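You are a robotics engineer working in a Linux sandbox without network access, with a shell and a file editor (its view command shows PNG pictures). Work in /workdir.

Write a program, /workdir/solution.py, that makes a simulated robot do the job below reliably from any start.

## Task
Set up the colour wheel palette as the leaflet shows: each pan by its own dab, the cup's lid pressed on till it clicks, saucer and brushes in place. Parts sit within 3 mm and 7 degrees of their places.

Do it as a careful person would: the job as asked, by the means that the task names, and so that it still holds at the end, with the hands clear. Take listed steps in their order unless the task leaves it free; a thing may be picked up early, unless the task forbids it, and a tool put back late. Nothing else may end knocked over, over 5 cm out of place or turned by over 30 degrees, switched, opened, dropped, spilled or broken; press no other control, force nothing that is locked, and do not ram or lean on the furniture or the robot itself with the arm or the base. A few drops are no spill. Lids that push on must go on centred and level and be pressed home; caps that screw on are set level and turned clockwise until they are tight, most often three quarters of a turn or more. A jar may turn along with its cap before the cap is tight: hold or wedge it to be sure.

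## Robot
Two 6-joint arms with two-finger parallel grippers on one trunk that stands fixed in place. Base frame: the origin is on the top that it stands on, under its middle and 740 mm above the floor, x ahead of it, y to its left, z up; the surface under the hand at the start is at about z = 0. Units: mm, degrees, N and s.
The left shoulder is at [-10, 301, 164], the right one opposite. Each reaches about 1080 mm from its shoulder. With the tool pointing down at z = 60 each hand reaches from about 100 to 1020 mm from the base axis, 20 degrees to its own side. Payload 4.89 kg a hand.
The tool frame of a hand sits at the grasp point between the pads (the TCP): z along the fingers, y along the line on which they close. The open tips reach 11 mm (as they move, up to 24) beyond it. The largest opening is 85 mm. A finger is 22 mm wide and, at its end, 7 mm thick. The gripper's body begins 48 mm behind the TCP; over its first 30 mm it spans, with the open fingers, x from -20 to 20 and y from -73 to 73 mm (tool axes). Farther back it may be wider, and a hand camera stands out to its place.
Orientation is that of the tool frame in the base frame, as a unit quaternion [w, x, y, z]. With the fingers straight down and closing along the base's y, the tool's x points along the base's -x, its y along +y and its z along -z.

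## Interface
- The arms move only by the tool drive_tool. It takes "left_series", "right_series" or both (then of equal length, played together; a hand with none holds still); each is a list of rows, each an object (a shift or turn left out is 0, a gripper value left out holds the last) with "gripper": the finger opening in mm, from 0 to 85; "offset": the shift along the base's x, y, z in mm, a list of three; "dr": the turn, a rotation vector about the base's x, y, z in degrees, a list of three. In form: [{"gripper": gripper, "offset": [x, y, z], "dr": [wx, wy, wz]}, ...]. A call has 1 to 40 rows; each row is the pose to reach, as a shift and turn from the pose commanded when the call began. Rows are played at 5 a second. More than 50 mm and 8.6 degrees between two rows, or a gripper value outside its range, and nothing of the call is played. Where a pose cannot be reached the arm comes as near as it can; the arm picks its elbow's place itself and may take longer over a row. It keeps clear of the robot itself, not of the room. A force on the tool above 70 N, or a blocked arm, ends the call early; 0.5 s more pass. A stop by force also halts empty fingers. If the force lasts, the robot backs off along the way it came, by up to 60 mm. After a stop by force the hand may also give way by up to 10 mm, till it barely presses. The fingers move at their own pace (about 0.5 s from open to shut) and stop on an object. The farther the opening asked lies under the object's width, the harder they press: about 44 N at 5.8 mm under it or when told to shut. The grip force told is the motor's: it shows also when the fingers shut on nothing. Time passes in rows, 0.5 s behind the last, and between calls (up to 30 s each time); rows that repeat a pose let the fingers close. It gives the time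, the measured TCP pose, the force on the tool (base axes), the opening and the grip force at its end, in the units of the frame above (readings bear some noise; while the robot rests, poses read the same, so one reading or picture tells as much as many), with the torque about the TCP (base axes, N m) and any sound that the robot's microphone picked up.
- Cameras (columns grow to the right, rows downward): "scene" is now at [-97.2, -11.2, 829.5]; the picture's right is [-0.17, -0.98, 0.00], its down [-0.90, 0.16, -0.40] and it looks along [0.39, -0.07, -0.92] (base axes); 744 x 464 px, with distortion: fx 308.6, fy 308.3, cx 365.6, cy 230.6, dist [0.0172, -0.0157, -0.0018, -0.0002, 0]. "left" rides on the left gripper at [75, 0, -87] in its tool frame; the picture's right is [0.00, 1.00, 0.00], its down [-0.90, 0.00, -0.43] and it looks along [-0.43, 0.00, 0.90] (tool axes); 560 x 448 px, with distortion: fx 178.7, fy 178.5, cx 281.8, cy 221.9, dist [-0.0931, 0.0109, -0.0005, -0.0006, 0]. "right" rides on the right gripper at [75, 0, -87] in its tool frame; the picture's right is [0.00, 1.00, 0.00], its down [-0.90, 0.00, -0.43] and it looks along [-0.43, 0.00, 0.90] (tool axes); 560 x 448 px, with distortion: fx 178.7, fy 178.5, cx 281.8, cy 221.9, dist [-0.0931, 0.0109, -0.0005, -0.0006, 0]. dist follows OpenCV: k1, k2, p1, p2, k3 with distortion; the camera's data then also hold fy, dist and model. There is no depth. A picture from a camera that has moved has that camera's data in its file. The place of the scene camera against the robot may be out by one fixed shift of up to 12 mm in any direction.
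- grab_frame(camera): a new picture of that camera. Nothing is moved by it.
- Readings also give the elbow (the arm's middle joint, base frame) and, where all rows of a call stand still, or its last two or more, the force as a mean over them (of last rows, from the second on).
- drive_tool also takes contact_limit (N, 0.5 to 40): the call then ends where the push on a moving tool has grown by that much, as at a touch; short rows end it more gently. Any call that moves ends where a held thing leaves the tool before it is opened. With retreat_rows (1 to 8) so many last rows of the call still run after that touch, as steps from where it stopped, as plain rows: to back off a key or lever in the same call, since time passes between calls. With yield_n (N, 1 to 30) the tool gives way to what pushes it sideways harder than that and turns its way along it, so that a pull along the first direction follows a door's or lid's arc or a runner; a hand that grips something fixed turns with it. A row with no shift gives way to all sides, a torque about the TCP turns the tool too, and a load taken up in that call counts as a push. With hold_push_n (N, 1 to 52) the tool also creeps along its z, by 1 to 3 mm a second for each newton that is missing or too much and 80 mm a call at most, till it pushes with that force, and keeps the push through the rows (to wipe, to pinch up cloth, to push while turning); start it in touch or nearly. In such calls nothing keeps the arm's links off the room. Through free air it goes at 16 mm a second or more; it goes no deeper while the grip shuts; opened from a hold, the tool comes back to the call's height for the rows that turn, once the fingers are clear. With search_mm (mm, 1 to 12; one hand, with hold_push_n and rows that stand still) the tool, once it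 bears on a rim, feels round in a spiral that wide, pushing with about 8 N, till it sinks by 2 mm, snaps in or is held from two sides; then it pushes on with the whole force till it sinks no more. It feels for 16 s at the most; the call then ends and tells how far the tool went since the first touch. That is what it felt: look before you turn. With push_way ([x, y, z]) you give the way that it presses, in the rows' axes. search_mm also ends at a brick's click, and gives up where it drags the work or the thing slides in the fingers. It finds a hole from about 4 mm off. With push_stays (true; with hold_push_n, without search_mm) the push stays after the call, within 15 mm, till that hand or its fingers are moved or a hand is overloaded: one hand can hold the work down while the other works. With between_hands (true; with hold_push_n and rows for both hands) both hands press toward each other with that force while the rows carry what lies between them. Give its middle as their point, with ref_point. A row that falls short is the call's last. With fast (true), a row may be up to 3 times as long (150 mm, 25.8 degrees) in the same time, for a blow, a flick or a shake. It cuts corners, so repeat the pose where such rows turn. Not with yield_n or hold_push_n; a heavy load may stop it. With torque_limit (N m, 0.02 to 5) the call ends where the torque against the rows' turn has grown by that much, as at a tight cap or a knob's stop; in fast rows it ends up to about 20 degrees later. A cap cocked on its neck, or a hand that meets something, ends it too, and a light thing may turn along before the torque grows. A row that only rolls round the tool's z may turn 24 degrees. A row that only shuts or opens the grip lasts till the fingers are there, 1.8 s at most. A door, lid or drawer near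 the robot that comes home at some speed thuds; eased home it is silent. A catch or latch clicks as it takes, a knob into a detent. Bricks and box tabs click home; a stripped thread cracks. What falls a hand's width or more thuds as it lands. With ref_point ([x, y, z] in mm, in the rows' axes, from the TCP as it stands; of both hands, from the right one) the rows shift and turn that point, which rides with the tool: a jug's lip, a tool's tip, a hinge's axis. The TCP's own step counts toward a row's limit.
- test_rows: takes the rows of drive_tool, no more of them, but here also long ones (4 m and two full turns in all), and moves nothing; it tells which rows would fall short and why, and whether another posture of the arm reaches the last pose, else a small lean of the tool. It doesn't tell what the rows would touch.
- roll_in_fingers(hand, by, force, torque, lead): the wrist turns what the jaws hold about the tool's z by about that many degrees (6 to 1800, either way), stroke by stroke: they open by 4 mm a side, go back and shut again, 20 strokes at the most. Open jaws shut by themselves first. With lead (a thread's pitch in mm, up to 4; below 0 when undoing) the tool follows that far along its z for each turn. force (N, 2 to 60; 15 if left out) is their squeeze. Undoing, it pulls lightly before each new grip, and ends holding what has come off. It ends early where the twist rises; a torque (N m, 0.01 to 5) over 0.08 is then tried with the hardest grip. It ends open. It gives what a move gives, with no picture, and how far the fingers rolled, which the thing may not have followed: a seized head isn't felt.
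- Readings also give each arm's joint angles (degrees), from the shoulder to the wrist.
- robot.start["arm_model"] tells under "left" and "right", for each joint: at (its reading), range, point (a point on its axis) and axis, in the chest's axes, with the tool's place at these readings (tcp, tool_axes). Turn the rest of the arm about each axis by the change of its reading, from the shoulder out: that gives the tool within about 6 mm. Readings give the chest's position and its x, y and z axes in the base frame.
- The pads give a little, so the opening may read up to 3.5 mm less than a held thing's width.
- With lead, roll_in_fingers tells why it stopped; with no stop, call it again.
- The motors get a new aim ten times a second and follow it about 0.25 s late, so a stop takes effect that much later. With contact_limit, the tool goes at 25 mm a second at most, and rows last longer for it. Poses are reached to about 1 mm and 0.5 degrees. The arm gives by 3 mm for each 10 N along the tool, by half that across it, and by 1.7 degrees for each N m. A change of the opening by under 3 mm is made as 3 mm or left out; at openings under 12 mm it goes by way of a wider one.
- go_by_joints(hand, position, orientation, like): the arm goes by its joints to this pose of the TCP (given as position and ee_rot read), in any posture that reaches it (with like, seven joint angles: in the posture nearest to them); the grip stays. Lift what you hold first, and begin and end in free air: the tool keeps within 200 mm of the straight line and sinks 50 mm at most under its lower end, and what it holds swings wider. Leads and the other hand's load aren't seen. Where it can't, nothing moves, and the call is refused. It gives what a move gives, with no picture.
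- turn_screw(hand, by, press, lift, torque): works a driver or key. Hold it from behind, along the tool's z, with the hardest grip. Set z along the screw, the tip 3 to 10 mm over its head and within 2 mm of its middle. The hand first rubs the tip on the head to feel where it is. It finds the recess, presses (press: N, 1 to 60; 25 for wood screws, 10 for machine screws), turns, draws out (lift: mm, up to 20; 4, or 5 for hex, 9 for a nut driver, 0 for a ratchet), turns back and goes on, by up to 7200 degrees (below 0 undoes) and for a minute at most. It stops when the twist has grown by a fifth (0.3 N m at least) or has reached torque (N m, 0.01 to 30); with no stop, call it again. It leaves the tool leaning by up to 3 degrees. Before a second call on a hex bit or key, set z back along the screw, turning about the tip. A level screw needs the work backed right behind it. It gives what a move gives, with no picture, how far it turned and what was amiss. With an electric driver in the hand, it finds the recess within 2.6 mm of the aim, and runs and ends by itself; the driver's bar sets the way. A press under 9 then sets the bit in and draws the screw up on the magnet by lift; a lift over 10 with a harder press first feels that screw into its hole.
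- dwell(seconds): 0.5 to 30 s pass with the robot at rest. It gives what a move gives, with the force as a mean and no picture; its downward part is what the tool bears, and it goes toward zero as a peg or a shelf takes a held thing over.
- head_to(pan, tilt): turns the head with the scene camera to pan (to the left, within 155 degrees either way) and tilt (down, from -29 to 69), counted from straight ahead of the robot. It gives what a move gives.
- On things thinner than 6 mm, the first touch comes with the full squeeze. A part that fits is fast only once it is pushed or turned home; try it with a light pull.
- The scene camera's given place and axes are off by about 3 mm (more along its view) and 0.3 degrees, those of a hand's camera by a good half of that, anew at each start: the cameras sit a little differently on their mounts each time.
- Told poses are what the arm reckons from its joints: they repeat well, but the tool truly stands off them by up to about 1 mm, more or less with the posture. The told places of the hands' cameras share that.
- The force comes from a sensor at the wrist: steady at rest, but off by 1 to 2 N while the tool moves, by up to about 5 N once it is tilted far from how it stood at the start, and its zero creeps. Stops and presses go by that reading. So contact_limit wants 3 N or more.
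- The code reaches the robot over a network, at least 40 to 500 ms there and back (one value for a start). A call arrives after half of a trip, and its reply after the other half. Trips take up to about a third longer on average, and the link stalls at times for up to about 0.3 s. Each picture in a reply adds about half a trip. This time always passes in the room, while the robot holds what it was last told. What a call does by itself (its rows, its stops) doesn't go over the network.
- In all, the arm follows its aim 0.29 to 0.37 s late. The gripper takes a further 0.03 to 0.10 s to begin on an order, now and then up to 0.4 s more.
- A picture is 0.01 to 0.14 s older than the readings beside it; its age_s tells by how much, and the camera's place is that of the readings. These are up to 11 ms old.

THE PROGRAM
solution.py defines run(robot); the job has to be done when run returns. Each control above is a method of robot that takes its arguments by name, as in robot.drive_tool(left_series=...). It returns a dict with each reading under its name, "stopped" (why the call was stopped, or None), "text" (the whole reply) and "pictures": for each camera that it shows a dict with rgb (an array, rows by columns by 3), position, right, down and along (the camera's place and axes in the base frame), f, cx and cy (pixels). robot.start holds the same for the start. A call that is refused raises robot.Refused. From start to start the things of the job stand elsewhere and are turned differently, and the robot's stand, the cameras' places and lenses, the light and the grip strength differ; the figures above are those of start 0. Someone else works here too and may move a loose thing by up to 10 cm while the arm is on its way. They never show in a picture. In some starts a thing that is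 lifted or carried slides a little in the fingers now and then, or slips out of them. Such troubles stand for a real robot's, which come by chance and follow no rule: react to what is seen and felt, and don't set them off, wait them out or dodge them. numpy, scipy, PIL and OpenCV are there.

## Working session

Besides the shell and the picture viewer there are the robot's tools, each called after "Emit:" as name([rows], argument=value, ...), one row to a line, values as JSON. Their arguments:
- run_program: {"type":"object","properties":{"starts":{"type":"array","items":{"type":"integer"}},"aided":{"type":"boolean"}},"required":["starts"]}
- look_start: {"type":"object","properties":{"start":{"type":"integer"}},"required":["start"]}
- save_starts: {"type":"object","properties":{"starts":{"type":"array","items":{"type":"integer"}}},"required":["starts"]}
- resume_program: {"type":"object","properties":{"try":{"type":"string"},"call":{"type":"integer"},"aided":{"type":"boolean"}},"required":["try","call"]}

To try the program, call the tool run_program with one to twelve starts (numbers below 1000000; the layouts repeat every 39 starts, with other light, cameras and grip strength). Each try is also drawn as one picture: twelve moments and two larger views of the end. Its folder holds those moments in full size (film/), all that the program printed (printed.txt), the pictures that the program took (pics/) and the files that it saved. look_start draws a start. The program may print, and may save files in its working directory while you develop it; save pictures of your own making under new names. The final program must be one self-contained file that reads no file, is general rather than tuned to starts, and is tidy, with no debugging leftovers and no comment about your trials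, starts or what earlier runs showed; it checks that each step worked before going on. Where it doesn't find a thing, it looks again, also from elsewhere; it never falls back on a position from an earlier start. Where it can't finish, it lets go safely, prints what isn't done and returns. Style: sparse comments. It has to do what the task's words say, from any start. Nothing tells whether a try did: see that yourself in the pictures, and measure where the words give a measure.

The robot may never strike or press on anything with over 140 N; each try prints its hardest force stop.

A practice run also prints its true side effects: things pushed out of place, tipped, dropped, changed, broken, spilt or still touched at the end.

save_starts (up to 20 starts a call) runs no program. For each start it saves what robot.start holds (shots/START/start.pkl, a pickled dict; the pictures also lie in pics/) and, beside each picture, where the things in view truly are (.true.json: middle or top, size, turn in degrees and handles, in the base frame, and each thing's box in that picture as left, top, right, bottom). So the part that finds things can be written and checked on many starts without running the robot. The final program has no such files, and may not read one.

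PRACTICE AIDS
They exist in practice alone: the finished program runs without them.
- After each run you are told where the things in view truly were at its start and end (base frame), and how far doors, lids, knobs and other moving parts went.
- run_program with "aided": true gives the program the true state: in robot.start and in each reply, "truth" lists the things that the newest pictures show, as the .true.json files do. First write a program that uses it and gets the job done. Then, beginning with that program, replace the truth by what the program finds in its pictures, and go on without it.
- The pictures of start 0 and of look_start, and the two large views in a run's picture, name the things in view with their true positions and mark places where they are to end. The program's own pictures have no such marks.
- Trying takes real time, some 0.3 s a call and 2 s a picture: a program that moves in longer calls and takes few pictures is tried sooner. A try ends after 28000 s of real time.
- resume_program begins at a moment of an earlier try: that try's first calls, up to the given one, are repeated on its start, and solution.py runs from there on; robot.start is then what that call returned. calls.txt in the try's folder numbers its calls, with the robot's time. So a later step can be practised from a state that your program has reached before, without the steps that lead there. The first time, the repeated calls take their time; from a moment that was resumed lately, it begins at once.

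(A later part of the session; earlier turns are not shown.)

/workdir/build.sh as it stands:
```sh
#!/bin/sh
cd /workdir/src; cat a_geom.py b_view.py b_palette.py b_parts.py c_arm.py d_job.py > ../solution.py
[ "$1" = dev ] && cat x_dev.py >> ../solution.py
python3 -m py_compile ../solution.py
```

```bash
cd /workdir && ./build.sh && grep -c "x_dev\|truth\|pickle\|open(" solution.py; awk 'length>120' solution.py | wc -l; md5sum solution.py; cp solution.py tmp/solution_v3.py
```

```text
0
0
540ea1b428e2a0de8042bc6dda4b144e  solution.py
```

Emit:
run_program(starts=[171,175,178,180,182,183,186,190,193,185,191,174], aided=false)

```text
start 171: the program ran to its end; ended at 962 s after 562 calls; force stops 0; side effects: none; picture: runs/037_start171/film.png
truly, at the start (base frame, mm): colour wheel palette middle [315.0, -137.0, 18.0], turned -86.0 degrees; blue paint pan middle [200.0, 230.0, 14.0], turned 60.0 degrees; orange paint pan middle [217.0, 180.0, 14.0], turned 2.0 degrees; black paint pan middle [217.0, 112.0, 14.0], turned 12.0 degrees; green paint pan middle [273.0, 206.0, 14.0], turned -83.0 degrees; pink paint pan middle [289.0, 158.0, 14.0], turned 98.0 degrees; grey paint pan middle [300.0, 72.0, 13.0], turned -39.0 degrees; red paint pan middle [239.0, -394.0, 14.0], turned 135.0 degrees; teal paint pan middle [250.0, -450.0, 14.0], turned -8.0 degrees; brown paint pan middle [218.0, -536.0, 14.0], turned -174.0 degrees; yellow paint pan middle [307.0, -377.0, 14.0], turned -153.0 degrees; purple paint pan middle [303.0, -442.0, 14.0], turned 3.0 degrees; beige paint pan middle [317.0, -509.0, 14.0], turned 22.0 degrees; wash brush middle [379.0, -438.0, 76.0], turned -78.0 degrees; quill brush middle [391.0, -499.0, 76.0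], turned -78.0 degrees; water cup middle [362.0, 112.0, 28.0], turned -90.0 degrees
truly, at the end (base frame, mm): colour wheel palette middle [311.0, -135.0, 18.0], turned -85.0 degrees; blue paint pan middle [253.0, -188.0, 17.0], turned -145.0 degrees; orange paint pan middle [376.0, -178.0, 17.0], turned -26.0 degrees; black paint pan middle [342.0, -82.0, 17.0], turned -115.0 degrees; green paint pan middle [247.0, -116.0, 17.0], turned -25.0 degrees; pink paint pan middle [317.0, -219.0, 17.0], turned 95.0 degrees; grey paint pan middle [371.0, -106.0, 17.0], turned -146.0 degrees; red paint pan middle [353.0, -206.0, 17.0], turned 124.0 degrees; teal paint pan middle [240.0, -152.0, 17.0], turned 4.0 degrees; brown paint pan middle [306.0, -75.0, 17.0], turned -86.0 degrees; yellow paint pan middle [383.0, -142.0, 17.0], turned -175.0 degrees; purple paint pan middle [281.0, -212.0, 17.0], turned 65.0 degrees; beige paint pan middle [271.0, -87.0, 17.0], turned -55.0 degrees; wash brush middle [354.0, -267.0, 79.0], turned -65.0 degrees; quill brush middle [288.0, -272.0, 79.0], turned -84.0 degrees; water cup middle [311.0, -147.0, 31.0], turned -96.0 degrees
saucer: it does not go in
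Everything is in its place.

start 175: the program ran to its end; ended at 925 s after 633 calls; force stops 0; side effects: none; picture: runs/037_start175/film.png
truly, at the start (base frame, mm): colour wheel palette middle [233.0, -28.0, 18.0], turned 4.0 degrees; blue paint pan middle [211.0, 273.0, 14.0], turned 33.0 degrees; orange paint pan middle [171.0, 225.0, 11.0], turned -96.0 degrees; black paint pan middle [175.0, 167.0, 13.0], turned -145.0 degrees; green paint pan middle [299.0, 286.0, 14.0], turned 155.0 degrees; pink paint pan middle [269.0, 216.0, 14.0], turned -80.0 degrees; grey paint pan middle [287.0, 162.0, 14.0], turned 4.0 degrees; red paint pan middle [166.0, -279.0, 11.0], turned 86.0 degrees; teal paint pan middle [197.0, -382.0, 14.0], turned -24.0 degrees; brown paint pan middle [220.0, -471.0, 14.0], turned 66.0 degrees; yellow paint pan middle [283.0, -270.0, 14.0], turned 44.0 degrees; purple paint pan middle [278.0, -353.0, 14.0], turned 147.0 degrees; beige paint pan middle [388.0, -487.0, 11.0], turned -19.0 degrees; wash brush middle [362.0, -382.0, 76.0], turned -90.0 degrees; quill brush middle [362.0, -444.0, 76.0], turned -90.0 degrees; water cup middle [362.0, 162.0, 28.0], turned -90.0 degrees
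truly, at the end (base frame, mm): colour wheel palette middle [233.0, -27.0, 18.0], turned 4.0 degrees; blue paint pan middle [285.0, -87.0, 17.0], turned -56.0 degrees; orange paint pan middle [276.0, 38.0, 17.0], turned 64.0 degrees; black paint pan middle [180.0, 5.0, 17.0], turned 153.0 degrees; green paint pan middle [213.0, -91.0, 17.0], turned 64.0 degrees; pink paint pan middle [316.0, -22.0, 17.0], turned 4.0 degrees; grey paint pan middle [205.0, 34.0, 17.0], turned -56.0 degrees; red paint pan middle [305.0, 13.0, 17.0], turned -146.0 degrees; teal paint pan middle [249.0, -98.0, 17.0], turned 94.0 degrees; brown paint pan middle [173.0, -31.0, 17.0], turned 4.0 degrees; yellow paint pan middle [240.0, 46.0, 17.0], turned 94.0 degrees; purple paint pan middle [309.0, -58.0, 17.0], turned 154.0 degrees; beige paint pan middle [185.0, -67.0, 17.0], turned 34.0 degrees; wash brush middle [366.0, 14.0, 79.0], turned -86.0 degrees; quill brush middle [370.0, -51.0, 79.0], turned -86.0 degrees; water cup middle [245.0, -26.0, 31.0], turned -128.0 degrees
brown pan: stopped on the way: stopped in row 8 (right hand): the held thing left the tool; the commanded pose is now the measured one
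brown pan: its place cannot be reached with this grip
Everything is in its place.

start 178: the program ran to its end; ended at 1021 s after 654 calls; force stops 0; side effects: none; picture: runs/037_start178/film.png
truly, at the start (base frame, mm): colour wheel palette middle [314.0, -77.0, 18.0], turned -88.0 degrees; blue paint pan middle [217.0, 298.0, 14.0], turned 2.0 degrees; orange paint pan middle [235.0, 226.0, 14.0], turned -122.0 degrees; black paint pan middle [217.0, 162.0, 14.0], turned 12.0 degrees; green paint pan middle [268.0, 315.0, 14.0], turned 123.0 degrees; pink paint pan middle [332.0, 207.0, 14.0], turned -123.0 degrees; grey paint pan middle [304.0, 154.0, 14.0], turned -72.0 degrees; red paint pan middle [183.0, -285.0, 14.0], turned -63.0 degrees; teal paint pan middle [206.0, -351.0, 14.0], turned -103.0 degrees; brown paint pan middle [196.0, -425.0, 14.0], turned -114.0 degrees; yellow paint pan middle [300.0, -279.0, 14.0], turned 22.0 degrees; purple paint pan middle [266.0, -381.0, 14.0], turned -87.0 degrees; beige paint pan middle [285.0, -485.0, 11.0], turned 175.0 degrees; wash brush middle [362.0, -382.0, 76.0], turned -90.0 degrees; quill brush middle [362.0, -444.0, 76.0], turned -90.0 degrees; water cup middle [374.0, 137.0, 28.0], turned -121.0 degrees
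truly, at the end (base frame, mm): colour wheel palette middle [311.0, -77.0, 18.0], turned -86.0 degrees; blue paint pan middle [253.0, -128.0, 17.0], turned -146.0 degrees; orange paint pan middle [377.0, -120.0, 17.0], turned 154.0 degrees; black paint pan middle [343.0, -24.0, 17.0], turned 64.0 degrees; green paint pan middle [248.0, -57.0, 17.0], turned 154.0 degrees; pink paint pan middle [317.0, -160.0, 17.0], turned 93.0 degrees; grey paint pan middle [372.0, -48.0, 17.0], turned -147.0 degrees; red paint pan middle [353.0, -148.0, 17.0], turned 124.0 degrees; teal paint pan middle [240.0, -94.0, 17.0], turned 4.0 degrees; brown paint pan middle [307.0, -17.0, 17.0], turned 94.0 degrees; yellow paint pan middle [384.0, -84.0, 17.0], turned 4.0 degrees; purple paint pan middle [281.0, -153.0, 17.0], turned -116.0 degrees; beige paint pan middle [272.0, -28.0, 17.0], turned -56.0 degrees; wash brush middle [355.0, -209.0, 79.0], turned -95.0 degrees; quill brush middle [288.0, -215.0, 79.0], turned -36.0 degrees; water cup middle [312.0, -88.0, 31.0], turned -144.0 degrees
orange pan: the fingers met something
yellow pan: the looks at it do not agree
Everything is in its place.

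start 180: the program ran to its end; ended at 777 s after 523 calls; force stops 0; side effects: none; picture: runs/037_start180/film.png
truly, at the start (base frame, mm): colour wheel palette middle [274.0, 8.0, 18.0], turned -5.0 degrees; blue paint pan middle [186.0, 385.0, 12.0], turned -39.0 degrees; orange paint pan middle [177.0, 293.0, 14.0], turned 65.0 degrees; black paint pan middle [170.0, 215.0, 12.0], turned 93.0 degrees; green paint pan middle [315.0, 397.0, 8.0], turned -177.0 degrees; pink paint pan middle [267.0, 279.0, 14.0], turned 79.0 degrees; grey paint pan middle [297.0, 221.0, 14.0], turned 176.0 degrees; red paint pan middle [237.0, -226.0, 14.0], turned -6.0 degrees; yellow paint pan middle [283.0, -205.0, 13.0], turned -59.0 degrees; purple paint pan middle [288.0, -299.0, 14.0], turned -43.0 degrees; beige paint pan middle [294.0, -401.0, 14.0], turned -168.0 degrees; wash brush middle [374.0, -315.0, 76.0], turned -81.0 degrees; quill brush middle [383.0, -376.0, 76.0], turned -81.0 degrees; water cup middle [394.0, 221.0, 28.0], turned -37.0 degrees; glazed saucer middle [362.0, -236.0, 15.0], turned -81.0 degrees; splash lid middle [405.0, 364.0, 10.0], turned -41.0 degrees
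truly, at the end (base frame, mm): colour wheel palette middle [274.0, 7.0, 18.0], turned -5.0 degrees; blue paint pan middle [316.0, -59.0, 17.0], turned -65.0 degrees; orange paint pan middle [327.0, 65.0, 17.0], turned -125.0 degrees; black paint pan middle [226.0, 48.0, 17.0], turned 145.0 degrees; green paint pan middle [245.0, -52.0, 17.0], turned 55.0 degrees; pink paint pan middle [357.0, 1.0, 17.0], turned -5.0 degrees; grey paint pan middle [255.0, 72.0, 17.0], turned 115.0 degrees; red paint pan middle [351.0, 37.0, 17.0], turned 26.0 degrees; teal paint pan middle [279.0, -65.0, 17.0], turned -95.0 degrees; brown paint pan middle [214.0, 13.0, 17.0], turned 176.0 degrees; yellow paint pan middle [291.0, 78.0, 17.0], turned -95.0 degrees; purple paint pan middle [344.0, -35.0, 17.0], turned -35.0 degrees; beige paint pan middle [221.0, -24.0, 17.0], turned -155.0 degrees; wash brush middle [412.0, 29.0, 79.0], turned -86.0 degrees; quill brush middle [406.0, -37.0, 79.0], turned -87.0 degrees; water cup middle [286.0, 6.0, 31.0], turned -42.0 degrees
Everything is in its place.

start 182: the program ran to its end; ended at 739 s after 588 calls; force stops 0; side effects: none; picture: runs/037_start182/film.png
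truly, at the start (base frame, mm): colour wheel palette middle [248.0, 1.0, 18.0], turned -88.0 degrees; blue paint pan middle [181.0, 378.0, 14.0], turned -122.0 degrees; orange paint pan middle [201.0, 265.0, 14.0], turned 138.0 degrees; black paint pan middle [232.0, 207.0, 14.0], turned 152.0 degrees; green paint pan middle [305.0, 389.0, 14.0], turned -96.0 degrees; pink paint pan middle [276.0, 269.0, 14.0], turned -128.0 degrees; grey paint pan middle [288.0, 208.0, 14.0], turned -138.0 degrees; red paint pan middle [231.0, -214.0, 12.0], turned -170.0 degrees; teal paint pan middle [187.0, -335.0, 14.0], turned 138.0 degrees; brown paint pan middle [235.0, -431.0, 14.0], turned -165.0 degrees; yellow paint pan middle [291.0, -260.0, 14.0], turned -8.0 degrees; purple paint pan middle [277.0, -311.0, 14.0], turned 96.0 degrees; beige paint pan middle [283.0, -424.0, 14.0], turned -78.0 degrees; wash brush middle [365.0, -340.0, 76.0], turned -90.0 degrees; quill brush middle [365.0, -402.0, 76.0], turned -90.0 degrees; water cup middle [381.0, 249.0, 28.0], turned -40.0 degrees
truly, at the end (base frame, mm): colour wheel palette middle [248.0, 1.0, 18.0], turned -88.0 degrees; blue paint pan middle [188.0, -50.0, 17.0], turned -148.0 degrees; orange paint pan middle [312.0, -45.0, 17.0], turned 152.0 degrees; black paint pan middle [283.0, 52.0, 17.0], turned 62.0 degrees; green paint pan middle [185.0, 23.0, 17.0], turned -28.0 degrees; pink paint pan middle [251.0, -83.0, 17.0], turned -89.0 degrees; grey paint pan middle [310.0, 26.0, 17.0], turned -148.0 degrees; red paint pan middle [286.0, -72.0, 17.0], turned -58.0 degrees; teal paint pan middle [177.0, -14.0, 17.0], turned -178.0 degrees; brown paint pan middle [246.0, 61.0, 17.0], turned 92.0 degrees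; yellow paint pan middle [321.0, -8.0, 17.0], turned 2.0 degrees; purple paint pan middle [215.0, -74.0, 17.0], turned 63.0 degrees; beige paint pan middle [210.0, 50.0, 17.0], turned -58.0 degrees; wash brush middle [286.0, -134.0, 79.0], turned -59.0 degrees; quill brush middle [220.0, -136.0, 79.0], turned -98.0 degrees; water cup middle [248.0, -11.0, 31.0], turned -48.0 degrees
Everything is in its place.

start 183: the program ran to its end; ended at 780 s after 534 calls; force stops 0; side effects: none; picture: runs/037_start183/film.png
truly, at the start (base frame, mm): colour wheel palette middle [302.0, -20.0, 18.0], turned -90.0 degrees; blue paint pan middle [212.0, 394.0, 14.0], turned 140.0 degrees; orange paint pan middle [212.0, 294.0, 14.0], turned -5.0 degrees; black paint pan middle [181.0, 205.0, 14.0], turned -53.0 degrees; green paint pan middle [330.0, 319.0, 14.0], turned 88.0 degrees; pink paint pan middle [282.0, 285.0, 14.0], turned -8.0 degrees; grey paint pan middle [251.0, 211.0, 14.0], turned 69.0 degrees; red paint pan middle [184.0, -244.0, 14.0], turned 19.0 degrees; teal paint pan middle [189.0, -298.0, 14.0], turned 178.0 degrees; brown paint pan middle [179.0, -421.0, 14.0], turned -150.0 degrees; yellow paint pan middle [244.0, -211.0, 13.0], turned -160.0 degrees; purple paint pan middle [287.0, -320.0, 14.0], turned -9.0 degrees; beige paint pan middle [326.0, -438.0, 11.0], turned 171.0 degrees; wash brush middle [362.0, -332.0, 76.0], turned -90.0 degrees; quill brush middle [362.0, -394.0, 76.0], turned -90.0 degrees; water cup middle [367.0, 186.0, 28.0], turned -99.0 degrees
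truly, at the end (base frame, mm): colour wheel palette middle [302.0, -22.0, 18.0], turned -90.0 degrees; blue paint pan middle [240.0, -69.0, 17.0], turned -150.0 degrees; orange paint pan middle [364.0, -69.0, 17.0], turned -30.0 degrees; black paint pan middle [338.0, 30.0, 17.0], turned -120.0 degrees; green paint pan middle [239.0, 2.0, 17.0], turned 150.0 degrees; pink paint pan middle [302.0, -105.0, 17.0], turned -90.0 degrees; grey paint pan middle [364.0, 3.0, 17.0], turned 31.0 degrees; red paint pan middle [338.0, -96.0, 17.0], turned 121.0 degrees; teal paint pan middle [230.0, -33.0, 17.0], turned 180.0 degrees; brown paint pan middle [301.0, 38.0, 17.0], turned -90.0 degrees; yellow paint pan middle [374.0, -33.0, 17.0], turned -180.0 degrees; purple paint pan middle [266.0, -96.0, 17.0], turned 60.0 degrees; beige paint pan middle [266.0, 29.0, 17.0], turned 120.0 degrees; wash brush middle [336.0, -157.0, 79.0], turned -101.0 degrees; quill brush middle [270.0, -157.0, 79.0], turned -100.0 degrees; water cup middle [301.0, -33.0, 31.0], turned -108.0 degrees
Everything is in its place.

start 186: the program ran to its end; ended at 845 s after 571 calls; force stops 0; side effects: none; picture: runs/037_start186/film.png
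truly, at the start (base frame, mm): colour wheel palette middle [302.0, -120.0, 18.0], turned -90.0 degrees; blue paint pan middle [171.0, 263.0, 11.0], turned 98.0 degrees; orange paint pan middle [226.0, 159.0, 14.0], turned 13.0 degrees; black paint pan middle [213.0, 71.0, 12.0], turned -81.0 degrees; green paint pan middle [269.0, 271.0, 14.0], turned 145.0 degrees; pink paint pan middle [321.0, 172.0, 14.0], turned -156.0 degrees; grey paint pan middle [287.0, 114.0, 14.0], turned 3.0 degrees; red paint pan middle [171.0, -349.0, 12.0], turned 58.0 degrees; teal paint pan middle [227.0, -444.0, 14.0], turned -22.0 degrees; brown paint pan middle [173.0, -487.0, 12.0], turned 67.0 degrees; yellow paint pan middle [280.0, -309.0, 13.0], turned 117.0 degrees; purple paint pan middle [305.0, -414.0, 14.0], turned -159.0 degrees; beige paint pan middle [283.0, -520.0, 14.0], turned -99.0 degrees; wash brush middle [362.0, -432.0, 76.0], turned -90.0 degrees; quill brush middle [362.0, -494.0, 76.0], turned -90.0 degrees; water cup middle [362.0, 114.0, 28.0], turned -90.0 degrees
truly, at the end (base frame, mm): colour wheel palette middle [297.0, -121.0, 18.0], turned -90.0 degrees; blue paint pan middle [235.0, -169.0, 17.0], turned -150.0 degrees; orange paint pan middle [359.0, -168.0, 17.0], turned -30.0 degrees; black paint pan middle [332.0, -70.0, 17.0], turned -120.0 degrees; green paint pan middle [234.0, -97.0, 17.0], turned 150.0 degrees; pink paint pan middle [297.0, -205.0, 17.0], turned -89.0 degrees; grey paint pan middle [360.0, -96.0, 17.0], turned 30.0 degrees; red paint pan middle [333.0, -194.0, 17.0], turned 120.0 degrees; teal paint pan middle [224.0, -133.0, 17.0], turned 0.0 degrees; brown paint pan middle [296.0, -61.0, 17.0], turned 91.0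 degrees; yellow paint pan middle [369.0, -132.0, 17.0], turned -180.0 degrees; purple paint pan middle [261.0, -195.0, 17.0], turned -120.0 degrees; beige paint pan middle [261.0, -70.0, 17.0], turned 120.0 degrees; wash brush middle [330.0, -255.0, 79.0], turned -100.0 degrees; quill brush middle [265.0, -257.0, 79.0], turned -84.0 degrees; water cup middle [297.0, -133.0, 31.0], turned -99.0 degrees
Everything is in its place.

start 190: the program ran to its end; ended at 986 s after 605 calls; force stops 0; side effects: none; picture: runs/037_start190/film.png
truly, at the start (base frame, mm): colour wheel palette middle [302.0, -20.0, 18.0], turned -90.0 degrees; blue paint pan middle [200.0, 381.0, 14.0], turned 68.0 degrees; orange paint pan middle [213.0, 298.0, 14.0], turned -8.0 degrees; black paint pan middle [197.0, 196.0, 14.0], turned -86.0 degrees; green paint pan middle [277.0, 333.0, 14.0], turned 112.0 degrees; pink paint pan middle [318.0, 271.0, 14.0], turned -74.0 degrees; grey paint pan middle [240.0, 182.0, 13.0], turned 52.0 degrees; red paint pan middle [173.0, -225.0, 12.0], turned -118.0 degrees; brown paint pan middle [207.0, -397.0, 14.0], turned -119.0 degrees; yellow paint pan middle [317.0, -204.0, 11.0], turned 171.0 degrees; purple paint pan middle [312.0, -325.0, 14.0], turned -83.0 degrees; beige paint pan middle [266.0, -402.0, 14.0], turned 161.0 degrees; wash brush middle [362.0, -332.0, 76.0], turned -90.0 degrees; quill brush middle [362.0, -394.0, 76.0], turned -90.0 degrees; water cup middle [401.0, 232.0, 26.0], turned -88.0 degrees; glazed saucer middle [385.0, -259.0, 15.0], turned 117.0 degrees
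truly, at the end (base frame, mm): colour wheel palette middle [301.0, -21.0, 18.0], turned -90.0 degrees; blue paint pan middle [239.0, -70.0, 17.0], turned 30.0 degrees; orange paint pan middle [364.0, -68.0, 17.0], turned -30.0 degrees; black paint pan middle [337.0, 29.0, 17.0], turned -120.0 degrees; green paint pan middle [239.0, 2.0, 17.0], turned 150.0 degrees; pink paint pan middle [302.0, -105.0, 17.0], turned -90.0 degrees; grey paint pan middle [363.0, 3.0, 17.0], turned -150.0 degrees; red paint pan middle [337.0, -95.0, 17.0], turned -60.0 degrees; teal paint pan middle [229.0, -33.0, 17.0], turned 0.0 degrees; brown paint pan middle [301.0, 39.0, 17.0], turned -90.0 degrees; yellow paint pan middle [373.0, -33.0, 17.0], turned 180.0 degrees; purple paint pan middle [266.0, -95.0, 17.0], turned -120.0 degrees; beige paint pan middle [265.0, 29.0, 17.0], turned 120.0 degrees; wash brush middle [335.0, -157.0, 79.0], turned -99.0 degrees; quill brush middle [268.0, -157.0, 79.0], turned -80.0 degrees; water cup middle [301.0, -33.0, 31.0], turned -98.0 degrees
brown pan: it is not where it was
Everything is in its place.

start 193: the program ran to its end; ended at 888 s after 568 calls; force stops 0; side effects: none; picture: runs/037_start193/film.png
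truly, at the start (base frame, mm): colour wheel palette middle [235.0, -29.0, 18.0], turned -2.0 degrees; blue paint pan middle [198.0, 311.0, 14.0], turned 13.0 degrees; orange paint pan middle [205.0, 255.0, 14.0], turned 90.0 degrees; black paint pan middle [226.0, 178.0, 14.0], turned 24.0 degrees; green paint pan middle [207.0, 363.0, 12.0], turned -11.0 degrees; pink paint pan middle [281.0, 259.0, 14.0], turned 10.0 degrees; grey paint pan middle [296.0, 219.0, 14.0], turned 1.0 degrees; red paint pan middle [234.0, -207.0, 8.0], turned 178.0 degrees; teal paint pan middle [237.0, -302.0, 14.0], turned -98.0 degrees; brown paint pan middle [226.0, -399.0, 14.0], turned 50.0 degrees; yellow paint pan middle [294.0, -262.0, 14.0], turned -12.0 degrees; purple paint pan middle [296.0, -309.0, 14.0], turned -154.0 degrees; beige paint pan middle [285.0, -397.0, 14.0], turned 7.0 degrees; wash brush middle [363.0, -346.0, 76.0], turned -94.0 degrees; quill brush middle [359.0, -408.0, 76.0], turned -94.0 degrees; water cup middle [398.0, 220.0, 28.0], turned 82.0 degrees
truly, at the end (base frame, mm): colour wheel palette middle [233.0, -29.0, 18.0], turned -2.0 degrees; blue paint pan middle [278.0, -92.0, 17.0], turned -62.0 degrees; orange paint pan middle [283.0, 31.0, 17.0], turned 58.0 degrees; black paint pan middle [184.0, 9.0, 17.0], turned -32.0 degrees; green paint pan middle [206.0, -90.0, 17.0], turned 58.0 degrees; pink paint pan middle [317.0, -32.0, 17.0], turned -2.0 degrees; grey paint pan middle [211.0, 34.0, 17.0], turned -62.0 degrees; red paint pan middle [308.0, 4.0, 17.0], turned -153.0 degrees; teal paint pan middle [241.0, -101.0, 17.0], turned -92.0 degrees; brown paint pan middle [173.0, -27.0, 17.0], turned -3.0 degrees; yellow paint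 pan middle [247.0, 42.0, 17.0], turned 88.0 degrees; purple paint pan middle [305.0, -68.0, 17.0], turned 148.0 degrees; beige paint pan middle [181.0, -63.0, 17.0], turned 28.0 degrees; wash brush middle [369.0, -1.0, 79.0], turned -94.0 degrees; quill brush middle [367.0, -68.0, 79.0], turned -96.0 degrees; water cup middle [244.0, -29.0, 31.0], turned 80.0 degrees
Everything is in its place.

start 185: the program ran to its end; ended at 1021 s after 709 calls; force stops 0; side effects: none; picture: runs/037_start185/film.png
truly, at the start (base frame, mm): colour wheel palette middle [300.0, -27.0, 18.0], turned -95.0 degrees; blue paint pan middle [229.0, 393.0, 12.0], turned 3.0 degrees; orange paint pan middle [199.0, 294.0, 14.0], turned -79.0 degrees; black paint pan middle [217.0, 212.0, 14.0], turned 12.0 degrees; green paint pan middle [269.0, 319.0, 14.0], turned -170.0 degrees; pink paint pan middle [279.0, 253.0, 14.0], turned 51.0 degrees; grey paint pan middle [281.0, 190.0, 14.0], turned 62.0 degrees; red paint pan middle [179.0, -231.0, 13.0], turned -155.0 degrees; teal paint pan middle [171.0, -337.0, 11.0], turned -93.0 degrees; brown paint pan middle [181.0, -435.0, 12.0], turned -72.0 degrees; yellow paint pan middle [302.0, -250.0, 14.0], turned 71.0 degrees; purple paint pan middle [324.0, -308.0, 14.0], turned 75.0 degrees; beige paint pan middle [251.0, -437.0, 12.0], turned 115.0 degrees; wash brush middle [362.0, -332.0, 76.0], turned -90.0 degrees; quill brush middle [362.0, -394.0, 76.0], turned -90.0 degrees; water cup middle [366.0, 194.0, 28.0], turned 179.0 degrees
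truly, at the end (base frame, mm): colour wheel palette middle [299.0, -27.0, 18.0], turned -94.0 degrees; blue paint pan middle [233.0, -70.0, 17.0], turned -154.0 degrees; orange paint pan middle [358.0, -79.0, 17.0], turned 146.0 degrees; black paint pan middle [339.0, 21.0, 17.0], turned 56.0 degrees; green paint pan middle [239.0, 2.0, 17.0], turned 146.0 degrees; pink paint pan middle [293.0, -110.0, 17.0], turned -94.0 degrees; grey paint pan middle [363.0, -7.0, 17.0], turned 26.0 degrees; red paint pan middle [329.0, -103.0, 17.0], turned 116.0 degrees; teal paint pan middle [227.0, -33.0, 17.0], turned 176.0 degrees; brown paint pan middle [303.0, 33.0, 17.0], turned 86.0 degrees; yellow paint pan middle [370.0, -44.0, 17.0], turned -3.0 degrees; purple paint pan middle [258.0, -98.0, 17.0], turned 55.0 degrees; beige paint pan middle [268.0, 26.0, 17.0], turned 116.0 degrees; wash brush middle [322.0, -165.0, 79.0], turned -85.0 degrees; quill brush middle [257.0, -159.0, 79.0], turned -85.0 degrees; water cup middle [298.0, -39.0, 31.0], turned -176.0 degrees
brown pan: stopped on the way: stopped in row 17 (right hand): the held thing left the tool; the commanded pose is now the measured one
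brown pan: it slipped out of the fingers
Everything is in its place.

start 191: the program ran to its end; ended at 791 s after 551 calls; force stops 0; side effects: none; picture: runs/037_start191/film.png
truly, at the start (base frame, mm): colour wheel palette middle [302.0, -20.0, 18.0], turned -90.0 degrees; blue paint pan middle [214.0, 371.0, 14.0], turned 2.0 degrees; orange paint pan middle [240.0, 293.0, 14.0], turned 11.0 degrees; black paint pan middle [174.0, 208.0, 12.0], turned -141.0 degrees; green paint pan middle [316.0, 388.0, 13.0], turned 41.0 degrees; pink paint pan middle [321.0, 281.0, 14.0], turned 84.0 degrees; grey paint pan middle [264.0, 177.0, 14.0], turned 44.0 degrees; red paint pan middle [212.0, -208.0, 12.0], turned 118.0 degrees; teal paint pan middle [178.0, -340.0, 13.0], turned -54.0 degrees; brown paint pan middle [179.0, -437.0, 12.0], turned -139.0 degrees; yellow paint pan middle [287.0, -252.0, 14.0], turned -8.0 degrees; purple paint pan middle [237.0, -360.0, 14.0], turned -19.0 degrees; beige paint pan middle [287.0, -438.0, 12.0], turned -57.0 degrees; wash brush middle [362.0, -332.0, 76.0], turned -90.0 degrees; quill brush middle [362.0, -394.0, 76.0], turned -90.0 degrees; water cup middle [412.0, 217.0, 26.0], turned -81.0 degrees
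truly, at the end (base frame, mm): colour wheel palette middle [304.0, -17.0, 18.0], turned -91.0 degrees; blue paint pan middle [240.0, -64.0, 17.0], turned -151.0 degrees; orange paint pan middle [365.0, -66.0, 17.0], turned -31.0 degrees; black paint pan middle [341.0, 33.0, 17.0], turned -121.0 degrees; green paint pan middle [242.0, 8.0, 17.0], turned -31.0 degrees; pink paint pan middle [302.0, -101.0, 17.0], turned 89.0 degrees; grey paint pan middle [367.0, 6.0, 17.0], turned 28.0 degrees; red paint pan middle [339.0, -91.0, 17.0], turned 119.0 degrees; teal paint pan middle [232.0, -27.0, 17.0], turned -2.0 degrees; brown paint pan middle [305.0, 44.0, 17.0], turned -91.0 degrees; yellow paint pan middle [375.0, -30.0, 17.0], turned -1.0 degrees; purple paint pan middle [267.0, -91.0, 17.0], turned 59.0 degrees; beige paint pan middle [269.0, 35.0, 17.0], turned -61.0 degrees; wash brush middle [334.0, -153.0, 79.0], turned -82.0 degrees; quill brush middle [268.0, -151.0, 79.0], turned -81.0 degrees; water cup middle [304.0, -28.0, 31.0], turned -67.0 degrees
Everything is in its place.

start 174: the program ran to its end; ended at 989 s after 671 calls; force stops 0; side effects: none; picture: runs/037_start174/film.png
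truly, at the start (base frame, mm): colour wheel palette middle [261.0, 6.0, 18.0], turned -5.0 degrees; blue paint pan middle [191.0, 328.0, 14.0], turned 172.0 degrees; orange paint pan middle [214.0, 275.0, 14.0], turned 5.0 degrees; black paint pan middle [243.0, 224.0, 14.0], turned -84.0 degrees; green paint pan middle [270.0, 388.0, 13.0], turned 93.0 degrees; pink paint pan middle [268.0, 317.0, 14.0], turned 79.0 degrees; grey paint pan middle [330.0, 170.0, 12.0], turned -177.0 degrees; red paint pan middle [182.0, -229.0, 11.0], turned -140.0 degrees; teal paint pan middle [246.0, -297.0, 14.0], turned -69.0 degrees; brown paint pan middle [187.0, -395.0, 13.0], turned 106.0 degrees; yellow paint pan middle [315.0, -255.0, 14.0], turned 39.0 degrees; purple paint pan middle [335.0, -326.0, 14.0], turned 83.0 degrees; beige paint pan middle [353.0, -430.0, 11.0], turned 176.0 degrees; wash brush middle [373.0, -326.0, 76.0], turned -91.0 degrees; quill brush middle [372.0, -388.0, 76.0], turned -91.0 degrees; water cup middle [379.0, 253.0, 28.0], turned 99.0 degrees
truly, at the end (base frame, mm): colour wheel palette middle [264.0, 7.0, 18.0], turned -8.0 degrees; blue paint pan middle [303.0, -60.0, 17.0], turned 112.0 degrees; orange paint pan middle [319.0, 63.0, 17.0], turned -128.0 degrees; black paint pan middle [219.0, 49.0, 17.0], turned -38.0 degrees; green paint pan middle [231.0, -51.0, 17.0], turned -128.0 degrees; pink paint pan middle [347.0, -4.0, 17.0], turned -8.0 degrees; grey paint pan middle [248.0, 72.0, 17.0], turned 112.0 degrees; red paint pan middle [342.0, 33.0, 17.0], turned -158.0 degrees; teal paint pan middle [266.0, -65.0, 17.0], turned -98.0 degrees; brown paint pan middle [204.0, 15.0, 17.0], turned -8.0 degrees; yellow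 paint pan middle [285.0, 77.0, 17.0], turned 82.0 degrees; purple paint pan middle [333.0, -38.0, 17.0], turned -38.0 degrees; beige paint pan middle [209.0, -21.0, 17.0], turned -158.0 degrees; wash brush middle [402.0, 23.0, 79.0], turned -86.0 degrees; quill brush middle [394.0, -44.0, 79.0], turned -99.0 degrees; water cup middle [275.0, 5.0, 31.0], turned 91.0 degrees
purple pan: it slipped out of the fingers
Everything is in its place.
```

```bash
cd /workdir && md5sum solution.py tmp/solution_v3.py && wc -l solution.py && cat endm.py && python3 endm.py 037 && ls -la tmp/endm.png
```

```text
540ea1b428e2a0de8042bc6dda4b144e  solution.py
540ea1b428e2a0de8042bc6dda4b144e  tmp/solution_v3.py
1699 solution.py
import sys,glob,cv2,numpy as np,os,json
sys.path.insert(0,'/workdir')
import solution as S
tiles=[]
for d in sorted(glob.glob(f'runs/{sys.argv[1]}_start*')):
    fs=sorted(glob.glob(d+'/pics/*.png'),key=lambda f:int(os.path.basename(f).split('_')[0]))[::-1]
    for f in fs[:30]:
        j=json.load(open(f[:-4]+'.json'))
        if j['position'][2]>280: break
    im=cv2.imread(f)
    im=cv2.resize(im[0:300,130:430],(360,360),interpolation=cv2.INTER_CUBIC)
    cv2.putText(im,d.split('start')[1],(5,25),0,.8,(0,0,255),2); tiles.append(im)
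while len(tiles)%4: tiles.append(np.zeros_like(tiles[0]))
cv2.imwrite('tmp/endm.png',np.vstack([np.hstack(tiles[i:i+4]) for i in range(0,len(tiles),4)]))
-rw-r--r-- 1 agent agent 2402058 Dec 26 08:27 tmp/endm.png
```

View /workdir/tmp/endm.png

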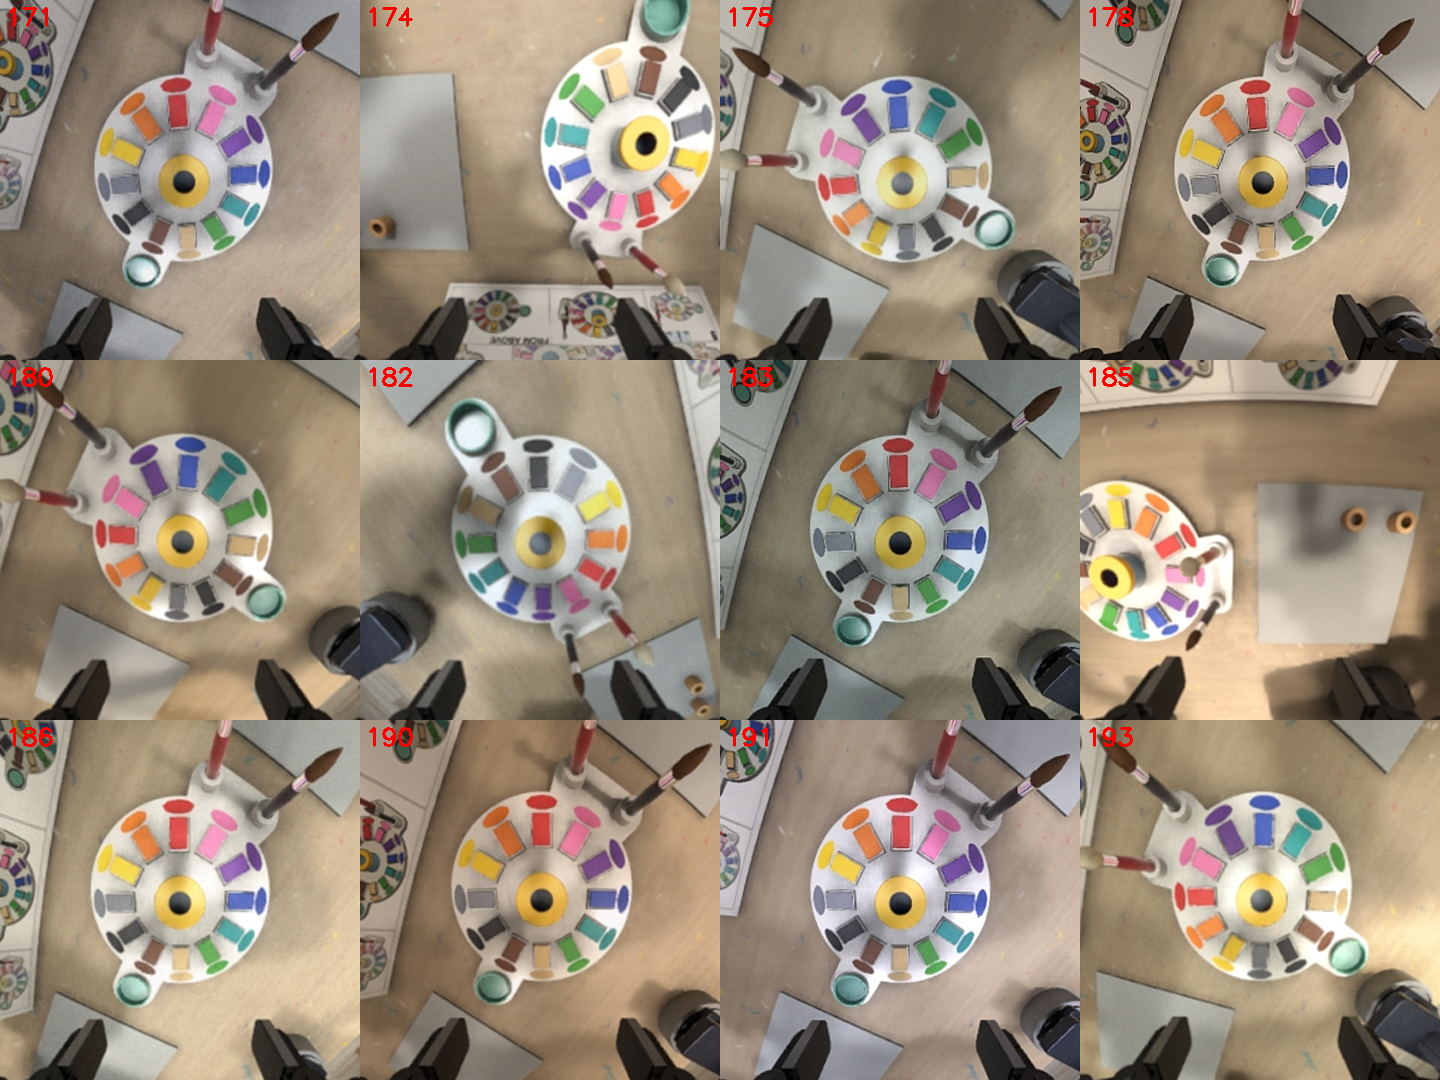

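```bash
cd /workdir && ls -d runs/037* && ls runs/037_start171* && cat chk.py && for d in runs/037_start*; do echo "== $d"; cat $d/printed.txt; done
```

```text
runs/037_start171
runs/037_start174
runs/037_start175
runs/037_start178
runs/037_start180
runs/037_start182
runs/037_start183
runs/037_start185
runs/037_start186
runs/037_start190
runs/037_start191
runs/037_start193
calls.txt
film
film.png
pics
printed.txt
solution.py
import numpy as np, sys
order='blue orange black green pink grey red teal brown yellow purple beige'.split()
ang=dict(red=30,orange=60,yellow=90,grey=120,black=150,brown=180,beige=210,green=240,teal=270,blue=300,purple=330,pink=0)
def chk(line):
    s,rest=line.split(':'); v=[list(map(float,g.split())) for g in rest.split(';')]
    px,py,yaw=v[0]; u=lambda a:np.array([np.cos(np.radians(a)),np.sin(np.radians(a))])
    c=np.array([px,py])+11.5*u(yaw)
    e=[np.hypot(*(np.array(p[:2])-c-72*u(yaw+ang[n]))) for n,p in zip(order,v[1:13])]
    a=[abs((p[2]-yaw-ang[n]+90)%180-90) for n,p in zip(order,v[1:13])]
    b=[np.hypot(*(np.array(p[:2])-c-123.6*u(yaw)-33.1*k*u(yaw+90))) for k,p in zip((1,-1),v[13:15])]
    print(s,'pan max %.1f mm %.0f deg; brushes %.1f %.1f; cup %.1f'%(max(e),max(a),*b,np.hypot(*(np.array(v[15][:2])-c))))
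for l in sys.stdin:
    if l.strip(): chk(l)
== runs/037_start171
saucer: it does not go in
Everything is in its place.
== runs/037_start174
purple pan: it slipped out of the fingers
Everything is in its place.
== runs/037_start175
brown pan: stopped on the way: stopped in row 8 (right hand): the held thing left the tool; the commanded pose is now the measured one
brown pan: its place cannot be reached with this grip
Everything is in its place.
== runs/037_start178
orange pan: the fingers met something
yellow pan: the looks at it do not agree
Everything is in its place.
== runs/037_start180
Everything is in its place.
== runs/037_start182
Everything is in its place.
== runs/037_start183
Everything is in its place.
== runs/037_start185
brown pan: stopped on the way: stopped in row 17 (right hand): the held thing left the tool; the commanded pose is now the measured one
brown pan: it slipped out of the fingers
Everything is in its place.
== runs/037_start186
Everything is in its place.
== runs/037_start190
brown pan: it is not where it was
Everything is in its place.
== runs/037_start191
Everything is in its place.
== runs/037_start193
Everything is in its place.
```

```bash
cd /workdir && head -5 runs/037_start171/calls.txt; for d in runs/037_start*; do echo "== $d: $(grep -ci click $d/calls.txt) click lines, $(grep -ci thud $d/calls.txt) thud lines, $(wc -l < $d/calls.txt) calls; $(md5sum < $d/solution.py)"; done; grep -n -i "click" solution.py; grep -n "def run" -A45 solution.py
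```

```text
1 1.4 s drive_tool
2 2.9 s drive_tool
3 3.4 s test_rows
4 7.3 s drive_tool
5 7.7 s test_rows
== runs/037_start171: 0 click lines, 0 thud lines, 562 calls; 540ea1b428e2a0de8042bc6dda4b144e  -
== runs/037_start174: 0 click lines, 0 thud lines, 671 calls; 540ea1b428e2a0de8042bc6dda4b144e  -
== runs/037_start175: 0 click lines, 0 thud lines, 633 calls; 540ea1b428e2a0de8042bc6dda4b144e  -
== runs/037_start178: 0 click lines, 0 thud lines, 654 calls; 540ea1b428e2a0de8042bc6dda4b144e  -
== runs/037_start180: 0 click lines, 0 thud lines, 523 calls; 540ea1b428e2a0de8042bc6dda4b144e  -
== runs/037_start182: 0 click lines, 0 thud lines, 588 calls; 540ea1b428e2a0de8042bc6dda4b144e  -
== runs/037_start183: 0 click lines, 0 thud lines, 534 calls; 540ea1b428e2a0de8042bc6dda4b144e  -
== runs/037_start185: 0 click lines, 0 thud lines, 709 calls; 540ea1b428e2a0de8042bc6dda4b144e  -
== runs/037_start186: 0 click lines, 0 thud lines, 571 calls; 540ea1b428e2a0de8042bc6dda4b144e  -
== runs/037_start190: 0 click lines, 0 thud lines, 605 calls; 540ea1b428e2a0de8042bc6dda4b144e  -
== runs/037_start191: 0 click lines, 0 thud lines, 551 calls; 540ea1b428e2a0de8042bc6dda4b144e  -
== runs/037_start193: 0 click lines, 0 thud lines, 568 calls; 540ea1b428e2a0de8042bc6dda4b144e  -
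1097:        self.palette, self.middle_y, self.surveys, self.clicked = None, 0., 0, False
1101:        if self.cup.done and re.search('heard:.*(snap|click)', reply['text']):
1102:            self.clicked = True
1492:            return arm.pose[2, 3] < goal[2, 3] + part.depth * slack or (part is self.lid and self.clicked)
1520:            if self.clicked:
1605:            covered = part is self.cup and self.clicked
1633:        if part is self.lid and not self.clicked:
1635:            raise Trouble('it did not click')
1670:        return not part.done and (part is not self.lid or (self.cup.done and not self.clicked))
1695:def run(robot):
1696-    job = Job(robot)
1697-    job.attempt('stopped', job.work)
1698-    undone = [part.name for part in job.parts if not part.done]
1699-    print('Not done: ' + ', '.join(undone) if undone else 'Everything is in its place.')
```

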